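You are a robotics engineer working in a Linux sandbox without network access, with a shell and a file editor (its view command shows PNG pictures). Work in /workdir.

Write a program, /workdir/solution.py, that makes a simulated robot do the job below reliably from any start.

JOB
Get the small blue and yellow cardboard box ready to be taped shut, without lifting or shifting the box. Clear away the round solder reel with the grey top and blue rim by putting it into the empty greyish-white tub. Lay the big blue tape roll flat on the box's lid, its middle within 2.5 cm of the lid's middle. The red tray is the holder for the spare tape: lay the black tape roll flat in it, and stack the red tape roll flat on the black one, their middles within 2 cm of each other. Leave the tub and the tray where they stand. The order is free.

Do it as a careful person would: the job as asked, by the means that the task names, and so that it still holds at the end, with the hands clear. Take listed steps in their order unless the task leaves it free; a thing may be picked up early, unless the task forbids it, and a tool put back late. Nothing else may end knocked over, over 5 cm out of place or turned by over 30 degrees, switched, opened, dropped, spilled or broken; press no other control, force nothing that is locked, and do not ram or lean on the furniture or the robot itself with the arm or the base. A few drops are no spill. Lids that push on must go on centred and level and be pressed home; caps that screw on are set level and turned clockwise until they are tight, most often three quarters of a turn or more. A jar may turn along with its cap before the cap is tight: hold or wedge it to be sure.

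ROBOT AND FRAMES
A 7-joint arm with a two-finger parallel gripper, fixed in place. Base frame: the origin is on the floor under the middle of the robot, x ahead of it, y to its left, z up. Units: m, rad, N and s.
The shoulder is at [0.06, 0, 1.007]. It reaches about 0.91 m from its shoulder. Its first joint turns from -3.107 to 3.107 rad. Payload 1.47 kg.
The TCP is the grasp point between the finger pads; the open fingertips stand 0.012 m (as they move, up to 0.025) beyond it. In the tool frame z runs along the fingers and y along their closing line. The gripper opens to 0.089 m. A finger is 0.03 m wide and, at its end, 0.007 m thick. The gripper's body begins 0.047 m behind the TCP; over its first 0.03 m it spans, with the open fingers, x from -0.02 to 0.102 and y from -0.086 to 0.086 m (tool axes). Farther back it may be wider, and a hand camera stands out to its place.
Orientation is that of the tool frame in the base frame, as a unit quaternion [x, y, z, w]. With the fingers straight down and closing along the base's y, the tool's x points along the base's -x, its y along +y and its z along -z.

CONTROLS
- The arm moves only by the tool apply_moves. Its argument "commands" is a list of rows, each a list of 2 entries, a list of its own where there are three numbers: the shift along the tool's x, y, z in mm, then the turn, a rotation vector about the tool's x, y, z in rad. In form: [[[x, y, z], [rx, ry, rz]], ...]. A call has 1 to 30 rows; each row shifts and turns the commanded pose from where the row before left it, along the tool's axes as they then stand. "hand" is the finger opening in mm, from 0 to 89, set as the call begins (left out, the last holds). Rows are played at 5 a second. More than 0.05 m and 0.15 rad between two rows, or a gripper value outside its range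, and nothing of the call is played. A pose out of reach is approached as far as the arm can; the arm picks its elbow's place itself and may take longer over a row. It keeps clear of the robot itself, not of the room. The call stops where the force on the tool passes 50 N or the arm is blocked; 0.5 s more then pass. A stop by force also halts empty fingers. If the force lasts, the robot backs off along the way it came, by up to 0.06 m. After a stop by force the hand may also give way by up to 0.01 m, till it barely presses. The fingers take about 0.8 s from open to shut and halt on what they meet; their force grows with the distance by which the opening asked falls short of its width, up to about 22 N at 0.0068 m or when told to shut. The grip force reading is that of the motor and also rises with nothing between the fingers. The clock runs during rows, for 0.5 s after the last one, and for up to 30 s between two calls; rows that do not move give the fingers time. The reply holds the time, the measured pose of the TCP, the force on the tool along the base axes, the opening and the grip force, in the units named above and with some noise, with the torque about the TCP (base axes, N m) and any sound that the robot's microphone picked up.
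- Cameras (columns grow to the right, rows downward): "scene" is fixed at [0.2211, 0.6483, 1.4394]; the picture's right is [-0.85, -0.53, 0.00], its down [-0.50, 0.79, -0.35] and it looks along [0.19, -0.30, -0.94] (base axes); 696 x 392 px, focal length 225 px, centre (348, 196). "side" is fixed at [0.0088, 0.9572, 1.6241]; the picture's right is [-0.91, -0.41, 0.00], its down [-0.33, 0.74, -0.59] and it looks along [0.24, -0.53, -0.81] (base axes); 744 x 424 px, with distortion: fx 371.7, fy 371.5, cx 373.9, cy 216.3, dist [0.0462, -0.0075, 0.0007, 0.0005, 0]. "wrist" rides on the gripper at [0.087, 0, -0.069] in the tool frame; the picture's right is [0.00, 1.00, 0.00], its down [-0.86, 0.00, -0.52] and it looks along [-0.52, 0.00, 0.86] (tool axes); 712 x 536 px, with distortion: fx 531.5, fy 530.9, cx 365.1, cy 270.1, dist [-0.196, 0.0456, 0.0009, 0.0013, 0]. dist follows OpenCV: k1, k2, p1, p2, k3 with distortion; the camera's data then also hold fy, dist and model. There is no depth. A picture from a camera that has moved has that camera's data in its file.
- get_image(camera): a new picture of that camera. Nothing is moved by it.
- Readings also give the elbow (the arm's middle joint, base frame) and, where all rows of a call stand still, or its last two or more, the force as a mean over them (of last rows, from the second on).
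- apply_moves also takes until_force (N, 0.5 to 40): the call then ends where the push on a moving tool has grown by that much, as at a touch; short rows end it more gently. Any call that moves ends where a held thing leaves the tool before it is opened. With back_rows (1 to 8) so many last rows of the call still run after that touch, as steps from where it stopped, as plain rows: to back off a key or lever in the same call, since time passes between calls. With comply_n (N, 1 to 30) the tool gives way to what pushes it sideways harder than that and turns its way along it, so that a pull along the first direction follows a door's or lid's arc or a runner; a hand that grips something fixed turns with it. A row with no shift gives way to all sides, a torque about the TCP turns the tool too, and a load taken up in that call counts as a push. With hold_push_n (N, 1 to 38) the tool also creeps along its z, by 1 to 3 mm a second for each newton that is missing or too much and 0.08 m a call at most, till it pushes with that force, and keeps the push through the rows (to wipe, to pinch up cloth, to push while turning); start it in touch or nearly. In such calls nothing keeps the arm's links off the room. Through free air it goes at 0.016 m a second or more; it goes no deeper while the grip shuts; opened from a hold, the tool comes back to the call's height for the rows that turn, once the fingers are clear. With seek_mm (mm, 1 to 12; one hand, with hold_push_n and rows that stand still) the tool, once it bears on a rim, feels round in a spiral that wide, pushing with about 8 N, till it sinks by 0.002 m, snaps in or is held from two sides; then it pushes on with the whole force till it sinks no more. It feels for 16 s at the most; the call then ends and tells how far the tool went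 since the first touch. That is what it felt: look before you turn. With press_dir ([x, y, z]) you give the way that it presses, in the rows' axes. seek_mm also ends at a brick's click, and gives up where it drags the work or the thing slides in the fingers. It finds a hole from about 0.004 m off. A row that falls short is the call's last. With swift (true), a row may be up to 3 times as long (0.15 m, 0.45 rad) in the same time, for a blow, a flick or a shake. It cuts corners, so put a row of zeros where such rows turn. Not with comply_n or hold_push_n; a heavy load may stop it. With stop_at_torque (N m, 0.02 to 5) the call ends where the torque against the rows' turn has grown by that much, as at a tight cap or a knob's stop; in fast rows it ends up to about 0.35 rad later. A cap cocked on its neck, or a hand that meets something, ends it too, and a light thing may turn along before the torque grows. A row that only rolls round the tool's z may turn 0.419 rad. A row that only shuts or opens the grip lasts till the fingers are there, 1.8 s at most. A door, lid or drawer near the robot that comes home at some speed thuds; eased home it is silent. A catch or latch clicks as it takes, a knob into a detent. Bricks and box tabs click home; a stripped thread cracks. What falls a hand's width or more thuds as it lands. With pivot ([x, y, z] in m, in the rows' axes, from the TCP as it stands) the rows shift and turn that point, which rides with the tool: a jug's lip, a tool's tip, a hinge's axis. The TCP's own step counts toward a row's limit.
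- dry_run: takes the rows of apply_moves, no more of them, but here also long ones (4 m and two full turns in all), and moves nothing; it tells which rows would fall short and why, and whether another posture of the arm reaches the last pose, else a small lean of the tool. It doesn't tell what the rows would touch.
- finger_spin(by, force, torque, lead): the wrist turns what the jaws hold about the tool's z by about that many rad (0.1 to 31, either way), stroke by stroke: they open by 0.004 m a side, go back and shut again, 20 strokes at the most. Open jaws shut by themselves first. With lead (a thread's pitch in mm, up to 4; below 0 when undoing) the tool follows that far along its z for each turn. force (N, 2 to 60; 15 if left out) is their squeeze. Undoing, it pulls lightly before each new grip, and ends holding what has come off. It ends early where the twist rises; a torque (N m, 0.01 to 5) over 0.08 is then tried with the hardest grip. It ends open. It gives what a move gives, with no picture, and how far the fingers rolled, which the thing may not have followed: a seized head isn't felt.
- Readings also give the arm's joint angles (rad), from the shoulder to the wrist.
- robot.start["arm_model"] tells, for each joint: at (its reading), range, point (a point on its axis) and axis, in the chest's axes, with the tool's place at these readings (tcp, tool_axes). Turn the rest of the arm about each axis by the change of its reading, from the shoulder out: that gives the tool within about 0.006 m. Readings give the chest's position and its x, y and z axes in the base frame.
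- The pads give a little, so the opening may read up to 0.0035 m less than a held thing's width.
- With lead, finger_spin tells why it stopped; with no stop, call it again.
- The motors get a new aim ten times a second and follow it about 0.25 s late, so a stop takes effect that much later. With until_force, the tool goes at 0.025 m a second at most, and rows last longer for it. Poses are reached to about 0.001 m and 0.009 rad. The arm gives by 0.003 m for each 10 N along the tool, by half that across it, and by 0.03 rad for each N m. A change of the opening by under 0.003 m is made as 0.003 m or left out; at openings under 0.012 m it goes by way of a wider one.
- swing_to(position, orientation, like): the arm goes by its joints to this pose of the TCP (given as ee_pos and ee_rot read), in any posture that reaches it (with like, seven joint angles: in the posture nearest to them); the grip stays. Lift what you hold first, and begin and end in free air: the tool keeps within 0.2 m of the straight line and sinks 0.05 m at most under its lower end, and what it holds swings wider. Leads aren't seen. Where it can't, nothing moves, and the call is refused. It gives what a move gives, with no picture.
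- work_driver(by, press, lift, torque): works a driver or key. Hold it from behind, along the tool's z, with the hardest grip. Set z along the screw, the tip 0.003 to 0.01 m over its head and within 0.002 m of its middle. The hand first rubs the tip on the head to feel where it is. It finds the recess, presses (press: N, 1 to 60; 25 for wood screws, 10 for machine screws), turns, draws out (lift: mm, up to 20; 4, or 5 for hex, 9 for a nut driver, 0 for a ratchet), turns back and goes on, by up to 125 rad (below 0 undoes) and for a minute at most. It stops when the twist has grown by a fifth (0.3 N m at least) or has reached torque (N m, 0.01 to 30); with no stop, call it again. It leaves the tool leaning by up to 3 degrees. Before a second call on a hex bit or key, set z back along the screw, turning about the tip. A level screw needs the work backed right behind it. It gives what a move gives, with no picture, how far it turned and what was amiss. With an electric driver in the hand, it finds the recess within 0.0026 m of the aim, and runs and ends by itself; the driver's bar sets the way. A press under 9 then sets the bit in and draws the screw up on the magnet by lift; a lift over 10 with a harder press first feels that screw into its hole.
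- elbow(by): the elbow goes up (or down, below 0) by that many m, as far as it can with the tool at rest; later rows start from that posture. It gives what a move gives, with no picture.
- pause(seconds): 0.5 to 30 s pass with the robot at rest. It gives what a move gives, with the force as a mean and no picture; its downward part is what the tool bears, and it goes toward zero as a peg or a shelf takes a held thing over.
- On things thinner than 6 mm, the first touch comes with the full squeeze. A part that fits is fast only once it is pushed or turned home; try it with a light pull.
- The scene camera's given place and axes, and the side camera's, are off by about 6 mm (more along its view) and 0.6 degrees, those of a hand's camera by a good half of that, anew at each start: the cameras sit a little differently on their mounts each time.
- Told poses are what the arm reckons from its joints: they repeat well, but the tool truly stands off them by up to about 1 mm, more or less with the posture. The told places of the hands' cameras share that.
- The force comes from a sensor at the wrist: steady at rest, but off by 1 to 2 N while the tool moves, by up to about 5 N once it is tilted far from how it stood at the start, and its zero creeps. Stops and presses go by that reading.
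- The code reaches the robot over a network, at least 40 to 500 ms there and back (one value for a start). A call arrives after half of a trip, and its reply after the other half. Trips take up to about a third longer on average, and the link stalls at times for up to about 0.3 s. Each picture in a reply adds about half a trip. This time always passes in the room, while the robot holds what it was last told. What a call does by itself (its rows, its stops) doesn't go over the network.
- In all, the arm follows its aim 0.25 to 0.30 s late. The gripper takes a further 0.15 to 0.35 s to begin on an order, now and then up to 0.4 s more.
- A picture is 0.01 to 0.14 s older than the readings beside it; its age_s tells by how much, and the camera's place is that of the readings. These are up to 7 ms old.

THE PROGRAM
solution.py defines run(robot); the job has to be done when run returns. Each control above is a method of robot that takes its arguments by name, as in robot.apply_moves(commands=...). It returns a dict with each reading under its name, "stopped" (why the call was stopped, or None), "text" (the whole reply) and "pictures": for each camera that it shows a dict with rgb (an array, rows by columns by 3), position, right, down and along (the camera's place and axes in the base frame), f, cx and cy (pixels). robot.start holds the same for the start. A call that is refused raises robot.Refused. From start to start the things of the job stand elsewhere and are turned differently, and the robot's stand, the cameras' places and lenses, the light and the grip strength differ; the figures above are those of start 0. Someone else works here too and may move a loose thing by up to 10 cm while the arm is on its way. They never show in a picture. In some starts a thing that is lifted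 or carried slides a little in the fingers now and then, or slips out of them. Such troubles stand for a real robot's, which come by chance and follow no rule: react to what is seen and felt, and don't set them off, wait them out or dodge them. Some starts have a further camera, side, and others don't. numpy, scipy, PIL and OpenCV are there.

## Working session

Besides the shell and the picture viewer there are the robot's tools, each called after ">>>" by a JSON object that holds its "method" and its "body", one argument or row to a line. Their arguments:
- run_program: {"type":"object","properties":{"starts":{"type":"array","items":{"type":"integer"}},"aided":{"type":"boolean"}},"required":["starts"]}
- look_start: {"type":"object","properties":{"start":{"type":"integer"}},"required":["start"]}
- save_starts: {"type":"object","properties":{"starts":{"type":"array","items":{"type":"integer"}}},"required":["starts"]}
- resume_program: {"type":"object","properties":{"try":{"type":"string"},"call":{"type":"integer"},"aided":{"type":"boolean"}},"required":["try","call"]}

Start 0 reads:
t: 0.0
ee_pos: [0.4146, 0.1519, 1.0088]
ee_rot: [-0.001, 1.0, -0.001, 0.0]
contact_force: [0.0, 0.0, 0.0]
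ft_torque: [0.0, 0.0, 0.0]
opening: 0.0887
grip_force: 0.1
joint angles: [1.234, -0.421, -0.712, 2.224, -0.286, 1.257, -2.485]
elbow: [0.0649, -0.09, 1.2911]
chest position: [-0.0, -0.0, 1.0072]
chest axes: [[1.0, 0.0, 0.0], [0.0, 1.0, 0.0], [0.0, 0.0, 1.0]]
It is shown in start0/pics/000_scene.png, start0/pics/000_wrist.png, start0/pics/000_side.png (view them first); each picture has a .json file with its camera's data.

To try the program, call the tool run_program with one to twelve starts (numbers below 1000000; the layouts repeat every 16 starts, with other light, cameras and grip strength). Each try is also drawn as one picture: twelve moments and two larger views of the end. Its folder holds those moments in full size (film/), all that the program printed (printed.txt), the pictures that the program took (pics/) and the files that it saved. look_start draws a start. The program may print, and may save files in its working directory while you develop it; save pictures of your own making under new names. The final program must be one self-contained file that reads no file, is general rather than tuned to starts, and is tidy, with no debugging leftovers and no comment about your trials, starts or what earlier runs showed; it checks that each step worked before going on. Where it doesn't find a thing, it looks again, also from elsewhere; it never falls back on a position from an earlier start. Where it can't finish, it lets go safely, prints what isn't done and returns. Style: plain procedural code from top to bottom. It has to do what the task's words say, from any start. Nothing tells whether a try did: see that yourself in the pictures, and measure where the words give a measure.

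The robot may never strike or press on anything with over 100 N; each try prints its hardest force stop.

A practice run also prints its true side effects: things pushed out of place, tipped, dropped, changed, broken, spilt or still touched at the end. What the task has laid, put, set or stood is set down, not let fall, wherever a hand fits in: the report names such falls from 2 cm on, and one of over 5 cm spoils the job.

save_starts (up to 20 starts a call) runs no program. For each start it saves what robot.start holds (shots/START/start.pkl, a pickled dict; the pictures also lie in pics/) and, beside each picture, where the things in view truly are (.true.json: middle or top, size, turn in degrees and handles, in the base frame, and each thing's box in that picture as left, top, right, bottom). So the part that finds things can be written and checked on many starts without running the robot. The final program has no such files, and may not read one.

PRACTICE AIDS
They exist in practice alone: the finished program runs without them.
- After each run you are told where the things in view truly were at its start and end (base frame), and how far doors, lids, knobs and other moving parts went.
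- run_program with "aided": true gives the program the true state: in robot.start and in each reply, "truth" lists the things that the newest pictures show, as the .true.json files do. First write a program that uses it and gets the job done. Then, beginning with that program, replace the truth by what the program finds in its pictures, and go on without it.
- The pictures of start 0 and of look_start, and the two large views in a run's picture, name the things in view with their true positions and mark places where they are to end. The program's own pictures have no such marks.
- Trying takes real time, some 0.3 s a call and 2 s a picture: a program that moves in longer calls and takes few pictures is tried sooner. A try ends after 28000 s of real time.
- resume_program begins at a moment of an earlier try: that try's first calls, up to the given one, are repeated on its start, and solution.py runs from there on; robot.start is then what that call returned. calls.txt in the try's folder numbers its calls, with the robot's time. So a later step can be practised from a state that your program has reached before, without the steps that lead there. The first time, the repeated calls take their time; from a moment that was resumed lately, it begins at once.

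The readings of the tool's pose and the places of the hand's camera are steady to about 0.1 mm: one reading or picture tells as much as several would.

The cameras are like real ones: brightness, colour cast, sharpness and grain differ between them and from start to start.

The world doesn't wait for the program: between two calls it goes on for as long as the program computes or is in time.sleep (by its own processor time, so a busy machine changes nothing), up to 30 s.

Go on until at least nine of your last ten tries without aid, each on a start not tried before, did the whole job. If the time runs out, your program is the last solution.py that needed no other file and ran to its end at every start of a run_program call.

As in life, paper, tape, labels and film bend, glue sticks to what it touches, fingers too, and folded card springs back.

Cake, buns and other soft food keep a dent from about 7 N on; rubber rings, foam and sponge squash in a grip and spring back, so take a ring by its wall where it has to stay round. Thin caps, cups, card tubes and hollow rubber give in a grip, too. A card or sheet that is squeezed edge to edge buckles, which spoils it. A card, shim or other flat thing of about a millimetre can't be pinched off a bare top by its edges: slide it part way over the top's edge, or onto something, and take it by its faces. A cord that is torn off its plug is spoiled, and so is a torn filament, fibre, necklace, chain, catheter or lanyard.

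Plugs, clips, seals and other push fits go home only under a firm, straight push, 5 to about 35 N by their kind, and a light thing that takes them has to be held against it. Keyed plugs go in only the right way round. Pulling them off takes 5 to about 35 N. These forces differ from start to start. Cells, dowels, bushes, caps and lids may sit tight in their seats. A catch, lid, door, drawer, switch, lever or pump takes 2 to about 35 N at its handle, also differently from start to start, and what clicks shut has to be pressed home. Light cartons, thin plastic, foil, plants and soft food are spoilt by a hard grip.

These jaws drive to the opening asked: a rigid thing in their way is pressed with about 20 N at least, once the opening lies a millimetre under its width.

```bash
cd /workdir; ls -laR . | head -50; cat start0/pics/*.json; nproc; free -g; python3 -c "import cv2, scipy, numpy; print(cv2.__version__, scipy.__version__, numpy.__version__)"; pip list 2>/dev/null
```

```text
.:
total 16
drwxr-xr-x  4 agent agent 4096 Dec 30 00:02 .
drwxr-xr-x 22 root  root  4096 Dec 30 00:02 ..
drwxr-xr-x  2 agent agent 4096 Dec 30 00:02 pics
drwxr-xr-x  3 agent agent 4096 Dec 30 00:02 start0

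./pics:
total 8
drwxr-xr-x 2 agent agent 4096 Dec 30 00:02 .
drwxr-xr-x 4 agent agent 4096 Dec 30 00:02 ..

./start0:
total 12
drwxr-xr-x 3 agent agent 4096 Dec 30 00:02 .
drwxr-xr-x 4 agent agent 4096 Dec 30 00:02 ..
drwxr-xr-x 2 agent agent 4096 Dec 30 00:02 pics

./start0/pics:
total 1400
drwxr-xr-x 2 agent agent   4096 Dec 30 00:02 .
drwxr-xr-x 3 agent agent   4096 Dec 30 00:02 ..
-rw-r--r-- 1 agent agent    198 Jan  1  1970 000_scene.json
-rw-r--r-- 1 agent agent 411856 Jan  1  1970 000_scene.png
-rw-r--r-- 1 agent agent    276 Jan  1  1970 000_side.json
-rw-r--r-- 1 agent agent 517672 Jan  1  1970 000_side.png
-rw-r--r-- 1 agent agent    274 Jan  1  1970 000_wrist.json
-rw-r--r-- 1 agent agent 476508 Jan  1  1970 000_wrist.png
{"position": [0.2211, 0.6483, 1.4394], "right": [-0.8468, -0.532, 0.0], "down": [-0.4986, 0.7936, -0.3487], "along": [0.1855, -0.2953, -0.9372], "f": 225.2, "cx": 348.0, "cy": 196.0, "age_s": 0.082}{"position": [0.0088, 0.9572, 1.6241], "right": [-0.9124, -0.4093, 0.0], "down": [-0.3317, 0.7393, -0.586], "along": [0.2399, -0.5347, -0.8103], "f": 371.7, "cx": 373.9, "cy": 216.3, "fy": 371.5, "dist": [0.0462, -0.0075, 0.0007, 0.0005, 0], "model": "radial", "age_s": 0.085}{"position": [0.3275, 0.1514, 1.0784], "right": [-0.0018, 1.0, -0.0021], "down": [0.8557, 0.0027, 0.5175], "along": [0.5175, -0.0008, -0.8557], "f": 531.5, "cx": 365.1, "cy": 270.1, "fy": 530.9, "dist": [-0.196, 0.0456, 0.0009, 0.0013, 0], "model": "radial", "age_s": 0.031}2
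               total        used        free      shared  buff/cache   available
Mem:               3           0           3           0           0           3
Swap:              0           0           0
4.12.0 1.16.1 2.3.5
```

View /workdir/start0/pics/000_scene.png

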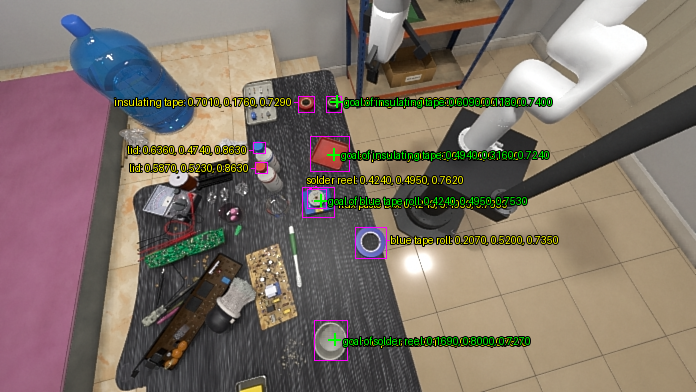

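View /workdir/start0/pics/000_wrist.png

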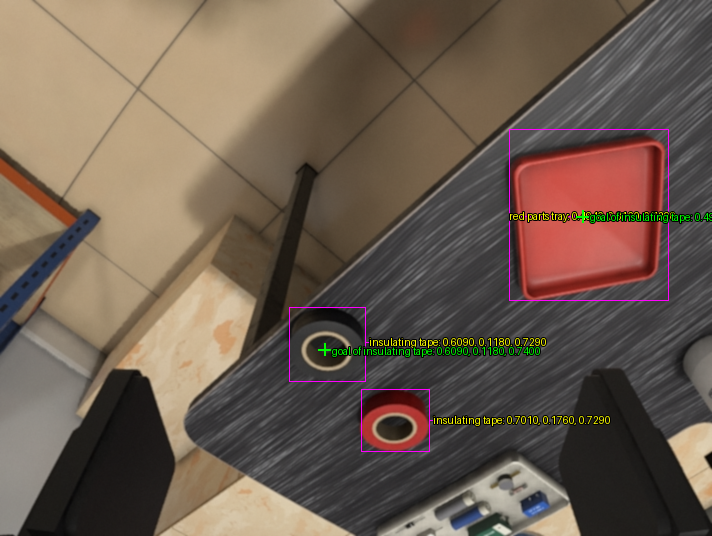

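View /workdir/start0/pics/000_side.png

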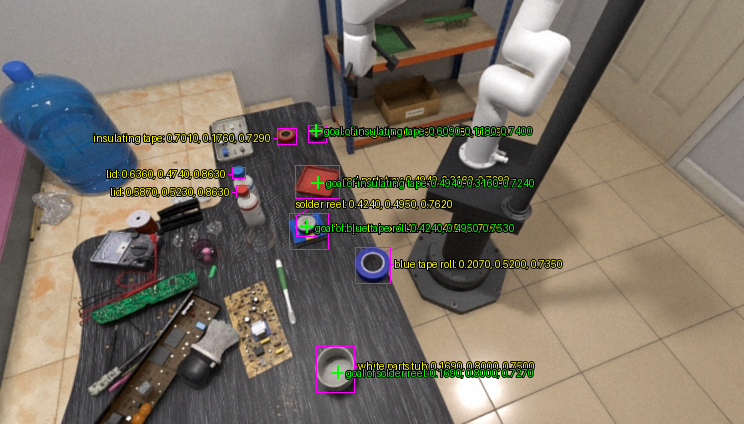

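>>> {"method": "save_starts", "body": {
  "starts": [0,1,2,3,4,5,6,7,8,9,10,11,12,13,14,15]
}}

```text
shots/0: start.pkl, pics/000_scene.true.json, pics/000_wrist.true.json, pics/000_side.true.json
shots/1: start.pkl, pics/000_scene.true.json, pics/000_wrist.true.json, pics/000_side.true.json
shots/2: start.pkl, pics/000_scene.true.json, pics/000_wrist.true.json, pics/000_side.true.json
shots/3: start.pkl, pics/000_scene.true.json, pics/000_wrist.true.json, pics/000_side.true.json
shots/4: start.pkl, pics/000_scene.true.json, pics/000_wrist.true.json, pics/000_side.true.json
shots/5: start.pkl, pics/000_scene.true.json, pics/000_wrist.true.json, pics/000_side.true.json
shots/6: start.pkl, pics/000_scene.true.json, pics/000_wrist.true.json, pics/000_side.true.json
shots/7: start.pkl, pics/000_scene.true.json, pics/000_wrist.true.json, pics/000_side.true.json
shots/8: start.pkl, pics/000_scene.true.json, pics/000_wrist.true.json, pics/000_side.true.json
shots/9: start.pkl, pics/000_scene.true.json, pics/000_wrist.true.json, pics/000_side.true.json
shots/10: start.pkl, pics/000_scene.true.json, pics/000_wrist.true.json, pics/000_side.true.json
shots/11: start.pkl, pics/000_scene.true.json, pics/000_wrist.true.json, pics/000_side.true.json
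shots/12: start.pkl, pics/000_scene.true.json, pics/000_wrist.true.json, pics/000_side.true.json
shots/13: start.pkl, pics/000_scene.true.json, pics/000_wrist.true.json, pics/000_side.true.json
shots/14: start.pkl, pics/000_scene.true.json, pics/000_wrist.true.json, pics/000_side.true.json
shots/15: start.pkl, pics/000_scene.true.json, pics/000_wrist.true.json, pics/000_side.true.json
```

```bash
cd /workdir; ls shots/0 shots/0/pics; cat shots/0/pics/000_scene.true.json; echo; python3 -c "
import pickle
d=pickle.load(open('shots/0/start.pkl','rb'))
for k,v in d.items():
    if k=='pictures':
        for c,p in v.items(): print(c,{a:(b.shape if a=='rgb' else b) for a,b in p.items()})
    else: print(k,repr(v))
"
```

```text
shots/0:
pics
start.pkl

shots/0/pics:
000_scene.json
000_scene.png
000_scene.true.json
000_side.json
000_side.png
000_side.true.json
000_wrist.json
000_wrist.png
000_wrist.true.json
{"time_s": 0.0, "things": [{"name": "solder reel", "centre": [0.424, 0.495, 0.762], "size": [0.057, 0.057, 0.024], "yaw": 135.0, "tilt": 0, "foot_top_z": [0.75, 0.774], "box": [307, 189, 326, 208]}, {"name": "white parts tub", "centre": [0.169, 0.8, 0.75], "size": [0.084, 0.082, 0.06], "yaw": 77.0, "tilt": 0, "foot_top_z": [0.72, 0.78], "box": [314, 320, 347, 360]}, {"name": "blue tape roll", "centre": [0.207, 0.52, 0.735], "size": [0.094, 0.092, 0.03], "yaw": 48.0, "tilt": 0, "foot_top_z": [0.72, 0.75], "box": [355, 227, 386, 258]}, {"name": "flux paste box", "centre": [0.424, 0.495, 0.735], "size": [0.08, 0.09, 0.03], "yaw": 135.0, "tilt": 0, "foot_top_z": [0.72, 0.75], "box": [302, 187, 334, 217]}, {"name": "insulating tape", "centre": [0.609, 0.118, 0.729], "size": [0.062, 0.062, 0.019], "yaw": 82.0, "tilt": 0, "foot_top_z": [0.72, 0.739], "box": [326, 96, 341, 112]},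 {"name": "red parts tray", "top": [0.494, 0.316, 0.724], "size": [0.09, 0.094], "yaw": 102.0}, {"name": "insulating tape", "centre": [0.701, 0.176, 0.729], "size": [0.062, 0.062, 0.019], "yaw": 105.0, "tilt": 0, "foot_top_z": [0.72, 0.739], "box": [298, 96, 314, 112]}, {"name": "red parts tray", "centre": [0.494, 0.316, 0.729], "size": [0.11, 0.115, 0.018], "yaw": 102.0, "tilt": 0, "foot_top_z": [0.72, 0.738], "box": [310, 136, 349, 171]}, {"name": "lid", "centre": [0.636, 0.474, 0.863], "size": [0.03, 0.03, 0.016], "yaw": -45.0, "tilt": 0, "foot_top_z": [0.855, 0.871], "box": [253, 142, 265, 153]}, {"name": "lid", "centre": [0.587, 0.523, 0.863], "size": [0.03, 0.03, 0.016], "yaw": -45.0, "tilt": 0, "foot_top_z": [0.855, 0.871], "box": [255, 162, 267, 173]}]}
stopped None
text 't: 0.0\nee_pos: [0.4146, 0.1519, 1.0088]\nee_rot: [-0.001, 1.0, -0.001, 0.0]\ncontact_force: [0.0, 0.0, 0.0]\nft_torque: [0.0, 0.0, 0.0]\nopening: 0.0887\ngrip_force: 0.1\njoint angles: [1.234, -0.421, -0.712, 2.224, -0.286, 1.257, -2.485]\nelbow: [0.0649, -0.09, 1.2911]\nchest position: [-0.0, -0.0, 1.0072]\nchest axes: [[1.0, 0.0, 0.0], [0.0, 1.0, 0.0], [0.0, 0.0, 1.0]]'
t 0.0
ee_pos [0.4146, 0.1519, 1.0088]
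ee_rot [-0.001, 1.0, -0.001, 0.0]
contact_force [0.0, 0.0, 0.0]
ft_torque [0.0, 0.0, 0.0]
opening 0.0887
grip_force 0.1
joint angles [1.234, -0.421, -0.712, 2.224, -0.286, 1.257, -2.485]
elbow [0.0649, -0.09, 1.2911]
chest position [-0.0, -0.0, 1.0072]
chest axes [[1.0, 0.0, 0.0], [0.0, 1.0, 0.0], [0.0, 0.0, 1.0]]
scene {'position': array([0.2211, 0.6483, 1.4394]), 'right': array([-0.8468, -0.532 ,  0.    ]), 'down': array([-0.4986,  0.7936, -0.3487]), 'along': array([ 0.1855, -0.2953, -0.9372]), 'f': 225.2, 'cx': 348.0, 'cy': 196.0, 'age_s': 0.082, 'rgb': (392, 696, 3)}
wrist {'position': array([0.3275, 0.1514, 1.0784]), 'right': array([-0.0018,  1.    , -0.0021]), 'down': array([0.8557, 0.0027, 0.5175]), 'along': array([ 5.175e-01, -8.000e-04, -8.557e-01]), 'f': 531.5, 'cx': 365.1, 'cy': 270.1, 'fy': 530.9, 'dist': array([-0.196 ,  0.0456,  0.0009,  0.0013,  0.    ]), 'model': 'radial', 'age_s': 0.031, 'rgb': (536, 712, 3)}
side {'position': array([0.0088, 0.9572, 1.6241]), 'right': array([-0.9124, -0.4093,  0.    ]), 'down': array([-0.3317,  0.7393, -0.586 ]), 'along': array([ 0.2399, -0.5347, -0.8103]), 'f': 371.7, 'cx': 373.9, 'cy': 216.3, 'fy': 371.5, 'dist': array([ 0.0462, -0.0075,  0.0007,  0.0005,  0.    ]), 'model': 'radial', 'age_s': 0.085, 'rgb': (424, 744, 3)}
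arm_model {'at': [1.2343, -0.4208, -0.71262, 2.22355, -0.28571, 1.25681, -2.48552], 'range': [[-3.05433, 3.05433], [-2.02458, 2.05949], [-3.05433, 3.05433], [-0.05236, 3.15905], [-3.05433, 3.05433], [-1.65806, 3.10669], [-3.05433, 3.05433]], 'point': [[0.06, 0.0, 0.0], [0.06, 0.0, 0.0], [0.0205, -0.113, 0.2674], [0.0649, -0.0901, 0.2837], [0.3543, 0.1056, 0.2486], [0.3543, 0.1056, 0.2486], [0.4146, 0.152, 0.1516]], 'axis': [[0.0, 0.0, 1.0], [-0.9439, 0.3301, 0.0], [-0.1348, -0.3855, 0.9128], [-0.5173, 0.8131, 0.267], [0.7532, 0.5807, -0.309], [-0.6108, 0.7918, -0.001], [0.0005, -0.0009, -1.0]], 'slides': [False, False, False, False, False, False, False], 'tcp': [0.4146, 0.1518, 0.0018], 'tool_axes': [[-1.0, -0.0009, -0.0005], [-0.0009, 1.0, -0.0009], [0.0005, -0.0009, -1.0]]}
```

```bash
cd /workdir; cat > show.py <<'E'
import pickle,json,sys,numpy as np
for s in range(16):
    d=pickle.load(open(f'shots/{s}/start.pkl','rb'))
    print('==',s,d['ee_pos'],d['ee_rot'],d['joint angles'],d['chest position'],d['arm_model']['point'][0],list(d['pictures']))
    for c,p in d['pictures'].items(): print('   ',c,p['position'],p['along'],p['f'],p['rgb'].shape)
    th={}
    for c in ['scene','wrist','side']:
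        try:
            for t in json.load(open(f'shots/{s}/pics/000_{c}.true.json'))['things']:
                th[(t['name'],tuple(t.get('centre',t.get('top'))))]=t
        except Exception as e: pass
    for k,t in sorted(th.items()): print('      ',k,t['size'],t['yaw'],t.get('tilt'),t.get('foot_top_z'))
E
python3 show.py
```

```text
== 0 [0.4146, 0.1519, 1.0088] [-0.001, 1.0, -0.001, 0.0] [1.234, -0.421, -0.712, 2.224, -0.286, 1.257, -2.485] [-0.0, -0.0, 1.0072] [0.06, 0.0, 0.0] ['scene', 'wrist', 'side']
    scene [0.2211 0.6483 1.4394] [ 0.1855 -0.2953 -0.9372] 225.2 (392, 696, 3)
    wrist [0.3275 0.1514 1.0784] [ 5.175e-01 -8.000e-04 -8.557e-01] 531.5 (536, 712, 3)
    side [0.0088 0.9572 1.6241] [ 0.2399 -0.5347 -0.8103] 371.7 (424, 744, 3)
       ('blue tape roll', (0.207, 0.52, 0.735)) [0.094, 0.092, 0.03] 48.0 0 [0.72, 0.75]
       ('flux paste box', (0.424, 0.495, 0.735)) [0.08, 0.09, 0.03] 135.0 0 [0.72, 0.75]
       ('insulating tape', (0.609, 0.118, 0.729)) [0.062, 0.062, 0.019] 82.0 0 [0.72, 0.739]
       ('insulating tape', (0.701, 0.176, 0.729)) [0.062, 0.062, 0.019] 105.0 0 [0.72, 0.739]
       ('lid', (0.587, 0.523, 0.863)) [0.03, 0.03, 0.016] -45.0 0 [0.855, 0.871]
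       ('lid', (0.636, 0.474, 0.863)) [0.03, 0.03, 0.016] -45.0 0 [0.855, 0.871]
       ('red parts tray', (0.494, 0.316, 0.724)) [0.09, 0.094] 102.0 None None
       ('red parts tray', (0.494, 0.316, 0.729)) [0.11, 0.115, 0.018] 102.0 0 [0.72, 0.738]
       ('solder reel', (0.424, 0.495, 0.762)) [0.057, 0.057, 0.024] 135.0 0 [0.75, 0.774]
       ('white parts tub', (0.169, 0.8, 0.75)) [0.084, 0.082, 0.06] 77.0 0 [0.72, 0.78]
== 1 [0.0464, 0.3587, 1.047] [0.002, 1.0, -0.001, 0.0] [1.609, -0.408, -0.002, 2.21, 0.0, 1.34, -1.531] [0.0, -0.0001, 1.007] [0.06, 0.0, 0.0] ['scene', 'wrist', 'side']
    scene [0.3982 0.499  1.4395] [-0.306  -0.1587 -0.9387] 235.4 (392, 696, 3)
    wrist [-0.0404  0.3587  1.1166] [ 0.5172 -0.0029 -0.8559] 531.5 (536, 712, 3)
    side [ 0.9658 -0.109   1.4924] [-0.5512  0.4358 -0.7115] 395.7 (424, 744, 3)
       ('blue tape roll', (0.213, 0.473, 0.735)) [0.094, 0.092, 0.03] -130.0 0 [0.72, 0.75]
       ('flux paste box', (0.389, 0.46, 0.735)) [0.08, 0.09, 0.03] 135.0 0 [0.72, 0.75]
       ('insulating tape', (0.716, 0.142, 0.729)) [0.062, 0.062, 0.019] 8.0 0 [0.72, 0.739]
       ('insulating tape', (0.718, 0.353, 0.729)) [0.062, 0.062, 0.019] -161.0 0 [0.72, 0.739]
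       ('red parts tray', (0.518, 0.335, 0.724)) [0.09, 0.094] 17.0 None None
       ('solder reel', (0.389, 0.46, 0.762)) [0.057, 0.057, 0.024] 135.0 0 [0.75, 0.774]
       ('white parts tub', (0.326, 0.556, 0.75)) [0.084, 0.082, 0.06] 170.0 0 [0.72, 0.78]
== 2 [0.3615, 0.3933, 1.0914] [0.0, 1.0, 0.0, 0.0] [0.915, 0.063, 0.003, 1.609, 0.0, 1.468, -2.224] [0.0001, -0.0002, 1.0067] [0.06, 0.0, 0.0] ['scene', 'wrist', 'side']
    scene [0.3978 0.647  1.4405] [-0.3737 -0.5046 -0.7783] 242.2 (392, 696, 3)
    wrist [0.2744 0.394  1.1611] [ 5.173e-01  4.000e-04 -8.558e-01] 531.5 (536, 712, 3)
    side [0.8765 0.2635 1.684 ] [-0.5256  0.0181 -0.8506] 364.7 (424, 744, 3)
       ('alcohol bottle', (0.516, 0.594, 0.794)) [0.052, 0.052, 0.148] -45.0 0 [0.72, 0.868]
       ('blue tape roll', (0.268, 0.647, 0.735)) [0.094, 0.092, 0.03] 55.0 0 [0.72, 0.75]
       ('distilled water bottle', (0.566, 0.544, 0.794)) [0.052, 0.052, 0.148] -45.0 0 [0.72, 0.868]
       ('flux paste box', (0.354, 0.566, 0.735)) [0.08, 0.09, 0.03] 135.0 0 [0.72, 0.75]
       ('insulating tape', (0.648, 0.095, 0.729)) [0.062, 0.062, 0.019] 32.0 0 [0.72, 0.739]
       ('insulating tape', (0.701, 0.231, 0.729)) [0.062, 0.062, 0.019] -60.0 0 [0.72, 0.739]
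       ('lid', (0.516, 0.594, 0.863)) [0.03, 0.03, 0.016] -45.0 0 [0.855, 0.871]
       ('lid', (0.566, 0.544, 0.863)) [0.03, 0.03, 0.016] -45.0 0 [0.855, 0.871]
       ('red parts tray', (0.402, 0.425, 0.724)) [0.09, 0.094] 39.0 None None
       ('red parts tray', (0.402, 0.425, 0.729)) [0.11, 0.115, 0.018] 39.0 0 [0.72, 0.738]
       ('solder reel', (0.354, 0.566, 0.762)) [0.057, 0.057, 0.024] 135.0 0 [0.75, 0.774]
       ('white parts tub', (0.083, 0.752, 0.75)) [0.084, 0.082, 0.06] 105.0 0 [0.72, 0.78]
== 3 [0.0023, 0.4165, 1.0615] [-0.001, 1.0, -0.001, 0.0] [1.674, -0.199, 0.031, 1.981, 0.007, 1.361, -1.44] [0.0001, -0.0001, 1.0071] [0.06, 0.0, 0.0] ['scene', 'wrist', 'side']
    scene [0.3971 0.4977 1.2805] [-0.4948 -0.3995 -0.7718] 238.9 (392, 696, 3)
    wrist [-0.0841  0.4169  1.1314] [ 5.156e-01 -7.000e-04 -8.569e-01] 531.5 (536, 712, 3)
    side [0.8235 0.0484 1.6384] [-0.539   0.2195 -0.8132] 339.0 (424, 744, 3)
       ('blue tape roll', (0.129, 0.594, 0.735)) [0.094, 0.092, 0.03] 38.0 0 [0.72, 0.75]
       ('flux paste box', (0.318, 0.46, 0.735)) [0.08, 0.09, 0.03] 135.0 0 [0.72, 0.75]
       ('insulating tape', (0.501, 0.218, 0.729)) [0.062, 0.062, 0.019] 176.0 0 [0.72, 0.739]
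       ('insulating tape', (0.626, 0.112, 0.729)) [0.062, 0.062, 0.019] 15.0 0 [0.72, 0.739]
       ('red parts tray', (0.409, 0.362, 0.724)) [0.09, 0.094] -152.0 None None
       ('solder reel', (0.318, 0.46, 0.762)) [0.057, 0.057, 0.024] 135.0 0 [0.75, 0.774]
       ('white parts tub', (0.074, 0.753, 0.75)) [0.084, 0.082, 0.06] 112.0 0 [0.72, 0.78]
== 4 [0.4196, 0.2432, 1.1005] [0.0, 1.0, 0.0, 0.0] [0.649, -0.145, -0.051, 1.817, -0.007, 1.47, -2.541] [0.0001, 0.0, 1.0067] [0.06, 0.0, 0.0] ['scene', 'wrist', 'side']
    scene [0.0528 0.5001 1.4399] [ 0.4702  0.0156 -0.8824] 257.2 (392, 696, 3)
    wrist [0.3331 0.2435 1.1699] [ 0.5177 -0.0022 -0.8556] 531.5 (536, 712, 3)
    side [0.9277 0.4745 1.5869] [-0.6336 -0.0822 -0.7693] 403.0 (424, 744, 3)
       ('blue tape roll', (0.088, 0.652, 0.735)) [0.094, 0.092, 0.03] -33.0 0 [0.72, 0.75]
       ('flux paste box', (0.354, 0.566, 0.735)) [0.08, 0.09, 0.03] 135.0 0 [0.72, 0.75]
       ('insulating tape', (0.558, 0.226, 0.729)) [0.062, 0.062, 0.019] 88.0 0 [0.72, 0.739]
       ('insulating tape', (0.614, 0.461, 0.729)) [0.062, 0.062, 0.019] 128.0 0 [0.72, 0.739]
       ('lid', (0.516, 0.594, 0.863)) [0.03, 0.03, 0.016] -45.0 0 [0.855, 0.871]
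       ('lid', (0.566, 0.544, 0.863)) [0.03, 0.03, 0.016] -45.0 0 [0.855, 0.871]
       ('red parts tray', (0.397, 0.385, 0.724)) [0.09, 0.094] -148.0 None None
       ('red parts tray', (0.397, 0.385, 0.729)) [0.11, 0.115, 0.018] -148.0 0 [0.72, 0.738]
       ('solder reel', (0.354, 0.566, 0.762)) [0.057, 0.057, 0.024] 135.0 0 [0.75, 0.774]
       ('white parts tub', (0.071, 0.808, 0.75)) [0.084, 0.082, 0.06] 61.0 0 [0.72, 0.78]
== 5 [0.4749, 0.2448, 0.9998] [0.0, 1.0, 0.0, 0.0] [0.384, 0.021, 0.15, 1.923, -0.003, 1.199, -2.606] [0.0, 0.0001, 1.0071] [0.06, 0.0, 0.0] ['scene', 'wrist', 'side']
    scene [ 0.2172 -0.6464  1.2813] [-0.4756  0.6193 -0.6247] 210.2 (392, 696, 3)
    wrist [0.388  0.2452 1.0697] [ 0.5165 -0.0011 -0.8563] 531.5 (536, 712, 3)
    side [-0.3355  0.7761  1.4792] [ 0.6633 -0.3319 -0.6707] 478.8 (424, 744, 3)
       ('alcohol bottle', (0.516, 0.523, 0.794)) [0.052, 0.052, 0.148] -45.0 0 [0.72, 0.868]
       ('blue spare relay', (0.765, 0.334, 0.732)) [0.028, 0.02, 0.016] 135.0 0 [0.724, 0.74]
       ('blue tape roll', (0.17, 0.518, 0.735)) [0.094, 0.092, 0.03] 106.0 0 [0.72, 0.75]
       ('disc thermostat', (0.728, 0.297, 0.729)) [0.038, 0.016, 0.01] 135.0 0 [0.724, 0.734]
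       ('distilled water bottle', (0.566, 0.474, 0.794)) [0.052, 0.052, 0.148] -45.0 0 [0.72, 0.868]
       ('flux paste box', (0.354, 0.495, 0.735)) [0.08, 0.09, 0.03] 135.0 0 [0.72, 0.75]
       ('grey AA cell', (0.767, 0.247, 0.731)) [0.05, 0.013, 0.014] 135.0 18 [0.722, 0.739]
       ('insulating tape', (0.514, 0.179, 0.729)) [0.062, 0.062, 0.019] 67.0 0 [0.72, 0.739]
       ('insulating tape', (0.646, 0.383, 0.729)) [0.062, 0.062, 0.019] 82.0 0 [0.72, 0.739]
       ('lid', (0.516, 0.523, 0.863)) [0.03, 0.03, 0.016] -45.0 0 [0.855, 0.871]
       ('lid', (0.566, 0.474, 0.863)) [0.03, 0.03, 0.016] -45.0 0 [0.855, 0.871]
       ('new short pink fuse', (0.746, 0.315, 0.727)) [0.022, 0.005, 0.005] 135.0 0 [0.724, 0.729]
       ('red parts tray', (0.448, 0.338, 0.724)) [0.09, 0.094] 78.0 None None
       ('red parts tray', (0.448, 0.338, 0.729)) [0.11, 0.115, 0.018] 78.0 0 [0.72, 0.738]
       ('solder reel', (0.354, 0.495, 0.762)) [0.057, 0.057, 0.024] 135.0 0 [0.75, 0.774]
       ('white parts tub', (0.152, 0.773, 0.75)) [0.084, 0.082, 0.06] -47.0 0 [0.72, 0.78]
== 6 [0.4253, 0.0779, 1.0829] [0.0, 1.0, 0.0, 0.001] [1.496, -0.712, -0.887, 2.028, -0.532, 1.606, -2.416] [-0.0002, -0.0, 1.0071] [0.06, 0.0, 0.0] ['scene', 'wrist', 'side']
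    scene [0.0509 0.6467 1.4403] [ 0.1625 -0.5765 -0.8008] 228.5 (392, 696, 3)
    wrist [0.3391 0.0776 1.1529] [ 5.177e-01  2.000e-04 -8.556e-01] 531.5 (536, 712, 3)
    side [0.6892 0.836  1.6214] [-0.3788 -0.475  -0.7943] 541.8 (424, 744, 3)
       ('blue tape roll', (0.284, 0.569, 0.735)) [0.094, 0.092, 0.03] 84.0 0 [0.72, 0.75]
       ('flux paste box', (0.389, 0.46, 0.735)) [0.08, 0.09, 0.03] 135.0 0 [0.72, 0.75]
       ('insulating tape', (0.522, 0.144, 0.729)) [0.062, 0.062, 0.019] 137.0 0 [0.72, 0.739]
       ('insulating tape', (0.687, 0.37, 0.729)) [0.062, 0.062, 0.019] -178.0 0 [0.72, 0.739]
       ('red parts tray', (0.602, 0.265, 0.724)) [0.09, 0.094] 152.0 None None
       ('red parts tray', (0.602, 0.265, 0.729)) [0.11, 0.115, 0.018] 152.0 0 [0.72, 0.738]
       ('solder reel', (0.389, 0.46, 0.762)) [0.057, 0.057, 0.024] 135.0 0 [0.75, 0.774]
       ('white parts tub', (0.126, 0.617, 0.75)) [0.084, 0.082, 0.06] 101.0 0 [0.72, 0.78]
== 7 [-0.0028, 0.4406, 1.0366] [-0.001, 1.0, 0.001, 0.0] [1.7, -0.117, 0.012, 1.969, 0.002, 1.288, -1.431] [-0.0, 0.0, 1.007] [0.06, 0.0, 0.0] ['scene', 'wrist', 'side']
    scene [0.2206 0.4996 1.4392] [ 0.0994 -0.0572 -0.9934] 244.9 (392, 696, 3)
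    wrist [-0.089   0.4403  1.1061] [ 0.5191  0.0027 -0.8547] 531.5 (536, 712, 3)
    side [ 0.5838 -0.0428  1.5955] [-0.376   0.4535 -0.808 ] 380.9 (424, 744, 3)
       ('blue tape roll', (0.153, 0.508, 0.735)) [0.094, 0.092, 0.03] 158.0 0 [0.72, 0.75]
       ('flux paste box', (0.318, 0.46, 0.735)) [0.08, 0.09, 0.03] 135.0 0 [0.72, 0.75]
       ('insulating tape', (0.458, 0.153, 0.729)) [0.062, 0.062, 0.019] 5.0 0 [0.72, 0.739]
       ('insulating tape', (0.561, 0.345, 0.729)) [0.062, 0.062, 0.019] 80.0 0 [0.72, 0.739]
       ('red parts tray', (0.362, 0.256, 0.724)) [0.09, 0.094] 64.0 None None
       ('solder reel', (0.318, 0.46, 0.762)) [0.057, 0.057, 0.024] 135.0 0 [0.75, 0.774]
       ('white parts tub', (0.078, 0.611, 0.75)) [0.084, 0.082, 0.06] 127.0 0 [0.72, 0.78]
== 8 [0.4024, 0.352, 1.0397] [0.002, 1.0, 0.003, -0.003] [0.794, 0.038, 0.002, 1.787, 0.007, 1.316, -2.344] [-0.0001, 0.0001, 1.007] [0.06, 0.0, 0.0] ['scene', 'wrist', 'side']
    scene [ 0.2202 -0.6443  1.2838] [ 0.0199  0.9793 -0.2013] 288.8 (392, 696, 3)
    wrist [0.3157 0.3512 1.1095] [ 0.5117  0.0019 -0.8592] 531.5 (536, 712, 3)
    side [0.7398 0.496  1.5892] [-0.5639 -0.1927 -0.803 ] 521.6 (424, 744, 3)
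       ('alcohol bottle', (0.516, 0.453, 0.794)) [0.052, 0.052, 0.148] -45.0 0 [0.72, 0.868]
       ('blue tape roll', (0.197, 0.513, 0.735)) [0.094, 0.092, 0.03] 129.0 0 [0.72, 0.75]
       ('board scrubbing brush', (0.316, 0.606, 0.728)) [0.19, 0.015, 0.017] 135.0 0 [0.72, 0.737]
       ('distilled water bottle', (0.566, 0.403, 0.794)) [0.052, 0.052, 0.148] -45.0 0 [0.72, 0.868]
       ('flux paste box', (0.354, 0.424, 0.735)) [0.08, 0.09, 0.03] 135.0 0 [0.72, 0.75]
       ('glass dish', (0.458, 0.507, 0.737)) [0.074, 0.072, 0.034] 135.0 0 [0.72, 0.754]
       ('insulating tape', (0.477, 0.375, 0.729)) [0.062, 0.062, 0.019] 20.0 0 [0.72, 0.739]
       ('insulating tape', (0.489, 0.134, 0.729)) [0.062, 0.062, 0.019] 56.0 0 [0.72, 0.739]
       ('lid', (0.516, 0.453, 0.863)) [0.03, 0.03, 0.016] -45.0 0 [0.855, 0.871]
       ('lid', (0.566, 0.403, 0.863)) [0.03, 0.03, 0.016] -45.0 0 [0.855, 0.871]
       ('red parts tray', (0.371, 0.243, 0.724)) [0.09, 0.094] -112.0 None None
       ('red parts tray', (0.371, 0.243, 0.729)) [0.11, 0.115, 0.018] -112.0 0 [0.72, 0.738]
       ('smoky plastic pot', (0.562, 0.609, 0.745)) [0.064, 0.064, 0.05] 135.0 0 [0.72, 0.77]
       ('solder reel', (0.354, 0.424, 0.762)) [0.057, 0.057, 0.024] 135.0 0 [0.75, 0.774]
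       ('transistor packet', (0.608, 0.523, 0.728)) [0.058, 0.046, 0.016] 135.0 0 [0.72, 0.736]
       ('white parts tub', (0.141, 0.636, 0.75)) [0.084, 0.082, 0.06] -135.0 0 [0.72, 0.78]
== 9 [0.4581, 0.2435, 1.0926] [0.0, 1.0, 0.0, 0.0] [0.538, -0.038, 0.01, 1.724, 0.0, 1.454, -2.592] [0.0001, -0.0001, 1.0069] [0.06, 0.0, 0.0] ['scene', 'wrist', 'side']
    scene [0.3998 0.6463 1.4405] [-0.0182 -0.6323 -0.7745] 210.2 (392, 696, 3)
    wrist [0.3719 0.2435 1.1622] [ 0.5176 -0.0012 -0.8556] 531.5 (536, 712, 3)
    side [0.1271 1.0177 1.5627] [ 0.0798 -0.6628 -0.7446] 446.2 (424, 744, 3)
       ('blue tape roll', (0.25, 0.545, 0.735)) [0.094, 0.092, 0.03] 123.0 0 [0.72, 0.75]
       ('distilled water bottle', (0.601, 0.509, 0.794)) [0.052, 0.052, 0.148] -45.0 0 [0.72, 0.868]
       ('flux paste box', (0.389, 0.53, 0.735)) [0.08, 0.09, 0.03] 135.0 0 [0.72, 0.75]
       ('insulating tape', (0.421, 0.317, 0.729)) [0.062, 0.062, 0.019] -112.0 0 [0.72, 0.739]
       ('insulating tape', (0.642, 0.146, 0.729)) [0.062, 0.062, 0.019] 162.0 0 [0.72, 0.739]
       ('lid', (0.552, 0.559, 0.863)) [0.03, 0.03, 0.016] -45.0 0 [0.855, 0.871]
       ('lid', (0.601, 0.509, 0.863)) [0.03, 0.03, 0.016] -45.0 0 [0.855, 0.871]
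       ('red parts tray', (0.498, 0.412, 0.724)) [0.09, 0.094] 57.0 None None
       ('red parts tray', (0.498, 0.412, 0.729)) [0.11, 0.115, 0.018] 57.0 0 [0.72, 0.738]
       ('solder reel', (0.389, 0.53, 0.762)) [0.057, 0.057, 0.024] 135.0 0 [0.75, 0.774]
       ('white parts tub', (0.078, 0.689, 0.75)) [0.084, 0.082, 0.06] 146.0 0 [0.72, 0.78]
== 10 [0.2403, 0.3273, 1.0292] [0.0, 1.0, 0.0, 0.0] [1.082, -0.356, -0.012, 2.217, -0.003, 1.281, -2.07] [0.0, 0.0001, 1.0071] [0.06, 0.0, 0.0] ['scene', 'wrist', 'side']
    scene [0.2201 0.4984 1.2794] [ 0.01   -0.2656 -0.964 ] 231.6 (392, 696, 3)
    wrist [0.1535 0.3279 1.0992] [ 0.5165 -0.0011 -0.8563] 531.5 (536, 712, 3)
    side [-0.0642  0.9796  1.509 ] [ 0.2978 -0.6337 -0.7139] 470.9 (424, 744, 3)
       ('alcohol bottle', (0.516, 0.523, 0.794)) [0.052, 0.052, 0.148] -45.0 0 [0.72, 0.868]
       ('blue tape roll', (0.176, 0.521, 0.735)) [0.094, 0.092, 0.03] 150.0 0 [0.72, 0.75]
       ('distilled water bottle', (0.566, 0.474, 0.794)) [0.052, 0.052, 0.148] -45.0 0 [0.72, 0.868]
       ('flux paste box', (0.354, 0.495, 0.735)) [0.08, 0.09, 0.03] 135.0 0 [0.72, 0.75]
       ('glass dish', (0.458, 0.578, 0.737)) [0.074, 0.072, 0.034] 135.0 0 [0.72, 0.754]
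       ('insulating tape', (0.655, 0.244, 0.729)) [0.062, 0.062, 0.019] -145.0 0 [0.72, 0.739]
       ('insulating tape', (0.674, 0.373, 0.729)) [0.062, 0.062, 0.019] 14.0 0 [0.72, 0.739]
       ('lid', (0.516, 0.523, 0.863)) [0.03, 0.03, 0.016] -45.0 0 [0.855, 0.871]
       ('lid', (0.566, 0.474, 0.863)) [0.03, 0.03, 0.016] -45.0 0 [0.855, 0.871]
       ('red parts tray', (0.445, 0.38, 0.724)) [0.09, 0.094] 131.0 None None
       ('red parts tray', (0.445, 0.38, 0.729)) [0.11, 0.115, 0.018] 131.0 0 [0.72, 0.738]
       ('solder reel', (0.354, 0.495, 0.762)) [0.057, 0.057, 0.024] 135.0 0 [0.75, 0.774]
       ('white parts tub', (0.052, 0.625, 0.75)) [0.084, 0.082, 0.06] -24.0 0 [0.72, 0.78]
== 11 [0.3375, 0.3856, 1.0889] [-0.001, 1.0, 0.0, 0.0] [0.909, -0.009, 0.038, 1.702, 0.0, 1.449, -2.196] [-0.0, 0.0001, 1.007] [0.06, 0.0, 0.0] ['scene', 'wrist', 'side']
    scene [0.0534 0.5003 1.2802] [ 0.5773  0.0502 -0.815 ] 210.2 (392, 696, 3)
    wrist [0.2509 0.3856 1.1585] [ 0.5175 -0.001  -0.8557] 531.5 (536, 712, 3)
    side [0.8457 0.1457 1.4979] [-0.6408  0.2958 -0.7084] 377.8 (424, 744, 3)
       ('alcohol bottle', (0.445, 0.523, 0.794)) [0.052, 0.052, 0.148] -45.0 0 [0.72, 0.868]
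       ('blue tape roll', (0.067, 0.586, 0.735)) [0.094, 0.092, 0.03] -1.0 0 [0.72, 0.75]
       ('distilled water bottle', (0.495, 0.474, 0.794)) [0.052, 0.052, 0.148] -45.0 0 [0.72, 0.868]
       ('flux paste box', (0.283, 0.495, 0.735)) [0.08, 0.09, 0.03] 135.0 0 [0.72, 0.75]
       ('glass dish', (0.387, 0.578, 0.737)) [0.074, 0.072, 0.034] 135.0 0 [0.72, 0.754]
       ('insulating tape', (0.43, 0.383, 0.729)) [0.062, 0.062, 0.019] 15.0 0 [0.72, 0.739]
       ('insulating tape', (0.605, 0.441, 0.729)) [0.062, 0.062, 0.019] 58.0 0 [0.72, 0.739]
       ('lid', (0.445, 0.523, 0.863)) [0.03, 0.03, 0.016] -45.0 0 [0.855, 0.871]
       ('lid', (0.495, 0.474, 0.863)) [0.03, 0.03, 0.016] -45.0 0 [0.855, 0.871]
       ('red parts tray', (0.238, 0.365, 0.724)) [0.09, 0.094] 129.0 None None
       ('red parts tray', (0.238, 0.365, 0.729)) [0.11, 0.115, 0.018] 129.0 0 [0.72, 0.738]
       ('solder reel', (0.283, 0.495, 0.762)) [0.057, 0.057, 0.024] 135.0 0 [0.75, 0.774]
       ('white parts tub', (0.052, 0.779, 0.75)) [0.084, 0.082, 0.06] 117.0 0 [0.72, 0.78]
== 12 [0.3924, 0.349, 1.0442] [0.0, 1.0, 0.0, 0.0] [0.75, 0.009, 0.059, 1.81, 0.0, 1.325, -2.332] [0.0, -0.0, 1.007] [0.06, 0.0, 0.0] ['scene', 'wrist', 'side']
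    scene [ 0.2208 -0.4947  1.2827] [ 0.1366  0.9135 -0.3832] 303.2 (392, 696, 3)
    wrist [0.3058 0.3493 1.1137] [ 0.5159 -0.0012 -0.8567] 531.5 (536, 712, 3)
    side [-0.359   0.6268  1.6029] [ 0.6411 -0.1897 -0.7437] 421.1 (424, 744, 3)
       ('alcohol bottle', (0.516, 0.523, 0.794)) [0.052, 0.052, 0.148] -45.0 0 [0.72, 0.868]
       ('blue tape roll', (0.211, 0.45, 0.735)) [0.094, 0.092, 0.03] 47.0 0 [0.72, 0.75]
       ('distilled water bottle', (0.566, 0.474, 0.794)) [0.052, 0.052, 0.148] -45.0 0 [0.72, 0.868]
       ('flux paste box', (0.354, 0.495, 0.735)) [0.08, 0.09, 0.03] 135.0 0 [0.72, 0.75]
       ('glass dish', (0.458, 0.578, 0.737)) [0.074, 0.072, 0.034] 135.0 0 [0.72, 0.754]
       ('insulating tape', (0.575, 0.193, 0.729)) [0.062, 0.062, 0.019] -8.0 0 [0.72, 0.739]
       ('insulating tape', (0.677, 0.13, 0.729)) [0.062, 0.062, 0.019] 46.0 0 [0.72, 0.739]
       ('lid', (0.516, 0.523, 0.863)) [0.03, 0.03, 0.016] -45.0 0 [0.855, 0.871]
       ('lid', (0.566, 0.474, 0.863)) [0.03, 0.03, 0.016] -45.0 0 [0.855, 0.871]
       ('red parts tray', (0.39, 0.302, 0.724)) [0.09, 0.094] 43.0 None None
       ('red parts tray', (0.39, 0.302, 0.729)) [0.11, 0.115, 0.018] 43.0 0 [0.72, 0.738]
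       ('solder reel', (0.354, 0.495, 0.762)) [0.057, 0.057, 0.024] 135.0 0 [0.75, 0.774]
       ('white parts tub', (0.076, 0.726, 0.75)) [0.084, 0.082, 0.06] -12.0 0 [0.72, 0.78]
== 13 [0.3194, 0.3536, 1.0115] [0.0, 1.0, 0.0, 0.0] [0.925, -0.127, 0.01, 2.053, 0.002, 1.218, -2.206] [0.0001, -0.0001, 1.0069] [0.06, 0.0, 0.0] ['scene', 'wrist', 'side']
    scene [0.2193 0.6472 1.2798] [-0.1118 -0.4728 -0.8741] 227.0 (392, 696, 3)
    wrist [0.2332 0.3533 1.0812] [ 5.172e-01  4.000e-04 -8.559e-01] 531.5 (536, 712, 3)
    side [0.5848 1.0026 1.6342] [-0.336  -0.514  -0.7893] 571.2 (424, 744, 3)
       ('alcohol bottle', (0.516, 0.594, 0.794)) [0.052, 0.052, 0.148] -45.0 0 [0.72, 0.868]
       ('blue tape roll', (0.228, 0.518, 0.735)) [0.094, 0.092, 0.03] -75.0 0 [0.72, 0.75]
       ('distilled water bottle', (0.566, 0.544, 0.794)) [0.052, 0.052, 0.148] -45.0 0 [0.72, 0.868]
       ('flux paste box', (0.354, 0.566, 0.735)) [0.08, 0.09, 0.03] 135.0 0 [0.72, 0.75]
       ('glass dish', (0.458, 0.648, 0.737)) [0.074, 0.072, 0.034] 135.0 0 [0.72, 0.754]
       ('insulating tape', (0.543, 0.334, 0.729)) [0.062, 0.062, 0.019] 21.0 0 [0.72, 0.739]
       ('insulating tape', (0.636, 0.481, 0.729)) [0.062, 0.062, 0.019] 178.0 0 [0.72, 0.739]
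       ('lid', (0.516, 0.594, 0.863)) [0.03, 0.03, 0.016] -45.0 0 [0.855, 0.871]
       ('lid', (0.566, 0.544, 0.863)) [0.03, 0.03, 0.016] -45.0 0 [0.855, 0.871]
       ('red parts tray', (0.4, 0.383, 0.724)) [0.09, 0.094] 2.0 None None
       ('red parts tray', (0.4, 0.383, 0.729)) [0.11, 0.115, 0.018] 2.0 0 [0.72, 0.738]
       ('solder reel', (0.354, 0.566, 0.762)) [0.057, 0.057, 0.024] 135.0 0 [0.75, 0.774]
       ('white parts tub', (0.041, 0.766, 0.75)) [0.084, 0.082, 0.06] -114.0 0 [0.72, 0.78]
== 14 [0.1918, 0.4146, 1.0472] [0.0, 1.0, 0.0, 0.0] [1.244, -0.15, 0.017, 1.972, 0.002, 1.319, -1.881] [0.0002, -0.0, 1.0071] [0.06, 0.0, 0.0] ['scene', 'wrist', 'side']
    scene [0.0493 0.6483 1.4394] [-0.1044 -0.2863 -0.9524] 281.1 (392, 696, 3)
    wrist [0.1052 0.4149 1.1168] [ 5.157e-01 -5.000e-04 -8.568e-01] 531.5 (536, 712, 3)
    side [1.0002 0.4419 1.4193] [-0.7515 -0.0934 -0.6531] 396.4 (424, 744, 3)
       ('alcohol bottle', (0.516, 0.523, 0.794)) [0.052, 0.052, 0.148] -45.0 0 [0.72, 0.868]
       ('blue tape roll', (0.205, 0.467, 0.735)) [0.094, 0.092, 0.03] -42.0 0 [0.72, 0.75]
       ('board scrubbing brush', (0.316, 0.677, 0.728)) [0.19, 0.015, 0.017] 135.0 0 [0.72, 0.737]
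       ('flux paste box', (0.354, 0.495, 0.735)) [0.08, 0.09, 0.03] 135.0 0 [0.72, 0.75]
       ('glass dish', (0.458, 0.578, 0.737)) [0.074, 0.072, 0.034] 135.0 0 [0.72, 0.754]
       ('insulating tape', (0.552, 0.229, 0.729)) [0.062, 0.062, 0.019] 34.0 0 [0.72, 0.739]
       ('insulating tape', (0.618, 0.375, 0.729)) [0.062, 0.062, 0.019] 52.0 0 [0.72, 0.739]
       ('lid', (0.516, 0.523, 0.863)) [0.03, 0.03, 0.016] -45.0 0 [0.855, 0.871]
       ('lid', (0.566, 0.474, 0.863)) [0.03, 0.03, 0.016] -45.0 0 [0.855, 0.871]
       ('red parts tray', (0.395, 0.351, 0.724)) [0.09, 0.094] -132.0 None None
       ('red parts tray', (0.395, 0.351, 0.729)) [0.11, 0.115, 0.018] -132.0 0 [0.72, 0.738]
       ('solder reel', (0.354, 0.495, 0.762)) [0.057, 0.057, 0.024] 135.0 0 [0.75, 0.774]
       ('white parts tub', (0.044, 0.723, 0.75)) [0.084, 0.082, 0.06] -171.0 0 [0.72, 0.78]
== 15 [0.4044, 0.3488, 1.0866] [0.0, 1.0, 0.0, 0.0] [0.766, 0.042, 0.026, 1.649, -0.002, 1.45, -2.349] [-0.0, -0.0, 1.0071] [0.06, 0.0, 0.0] ['scene', 'wrist', 'side']
    scene [0.3985 0.6494 1.4394] [-0.2509 -0.1007 -0.9628] 261.4 (392, 696, 3)
    wrist [0.3176 0.3485 1.1561] [ 5.168e-01 -6.000e-04 -8.562e-01] 531.5 (536, 712, 3)
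    side [-0.3212  0.5533  1.4746] [ 0.7336 -0.1702 -0.6579] 495.5 (424, 744, 3)
       ('alcohol bottle', (0.587, 0.523, 0.794)) [0.052, 0.052, 0.148] -45.0 0 [0.72, 0.868]
       ('blue tape roll', (0.241, 0.524, 0.735)) [0.094, 0.092, 0.03] 153.0 0 [0.72, 0.75]
       ('distilled water bottle', (0.636, 0.474, 0.794)) [0.052, 0.052, 0.148] -45.0 0 [0.72, 0.868]
       ('flux paste box', (0.424, 0.495, 0.735)) [0.08, 0.09, 0.03] 135.0 0 [0.72, 0.75]
       ('glass dish', (0.528, 0.578, 0.737)) [0.074, 0.072, 0.034] 135.0 0 [0.72, 0.754]
       ('insulating tape', (0.655, 0.066, 0.729)) [0.062, 0.062, 0.019] 156.0 0 [0.72, 0.739]
       ('insulating tape', (0.713, 0.422, 0.729)) [0.062, 0.062, 0.019] 144.0 0 [0.72, 0.739]
       ('lid', (0.587, 0.523, 0.863)) [0.03, 0.03, 0.016] -45.0 0 [0.855, 0.871]
       ('lid', (0.636, 0.474, 0.863)) [0.03, 0.03, 0.016] -45.0 0 [0.855, 0.871]
       ('red parts tray', (0.479, 0.356, 0.724)) [0.09, 0.094] 36.0 None None
       ('red parts tray', (0.479, 0.356, 0.729)) [0.11, 0.115, 0.018] 36.0 0 [0.72, 0.738]
       ('solder reel', (0.424, 0.495, 0.762)) [0.057, 0.057, 0.024] 135.0 0 [0.75, 0.774]
       ('white parts tub', (0.21, 0.711, 0.75)) [0.084, 0.082, 0.06] 107.0 0 [0.72, 0.78]
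```

```bash
cd /workdir; mkdir -p tmp; cat > mont.py <<'E'
import pickle,sys,numpy as np,cv2
for cam in ['scene','side','wrist']:
    for part in range(2):
        ims=[]
        for s in range(part*8,part*8+8):
            d=pickle.load(open(f'shots/{s}/start.pkl','rb'))
            im=d['pictures'][cam]['rgb'][:,:,::-1].copy()
            cv2.putText(im,str(s),(5,25),0,1,(0,255,255),2)
            ims.append(im)
        if cam=='wrist':
            M=np.vstack([np.hstack(ims[i:i+4]) for i in range(0,8,4)]); M=cv2.resize(M,None,fx=.7,fy=.7,interpolation=cv2.INTER_AREA)
        else: M=np.vstack([np.hstack(ims[i:i+2]) for i in range(0,8,2)])
        cv2.imwrite(f'tmp/m_{cam}{part}.png',M)
E
python3 mont.py
```

```text
(no output)
```

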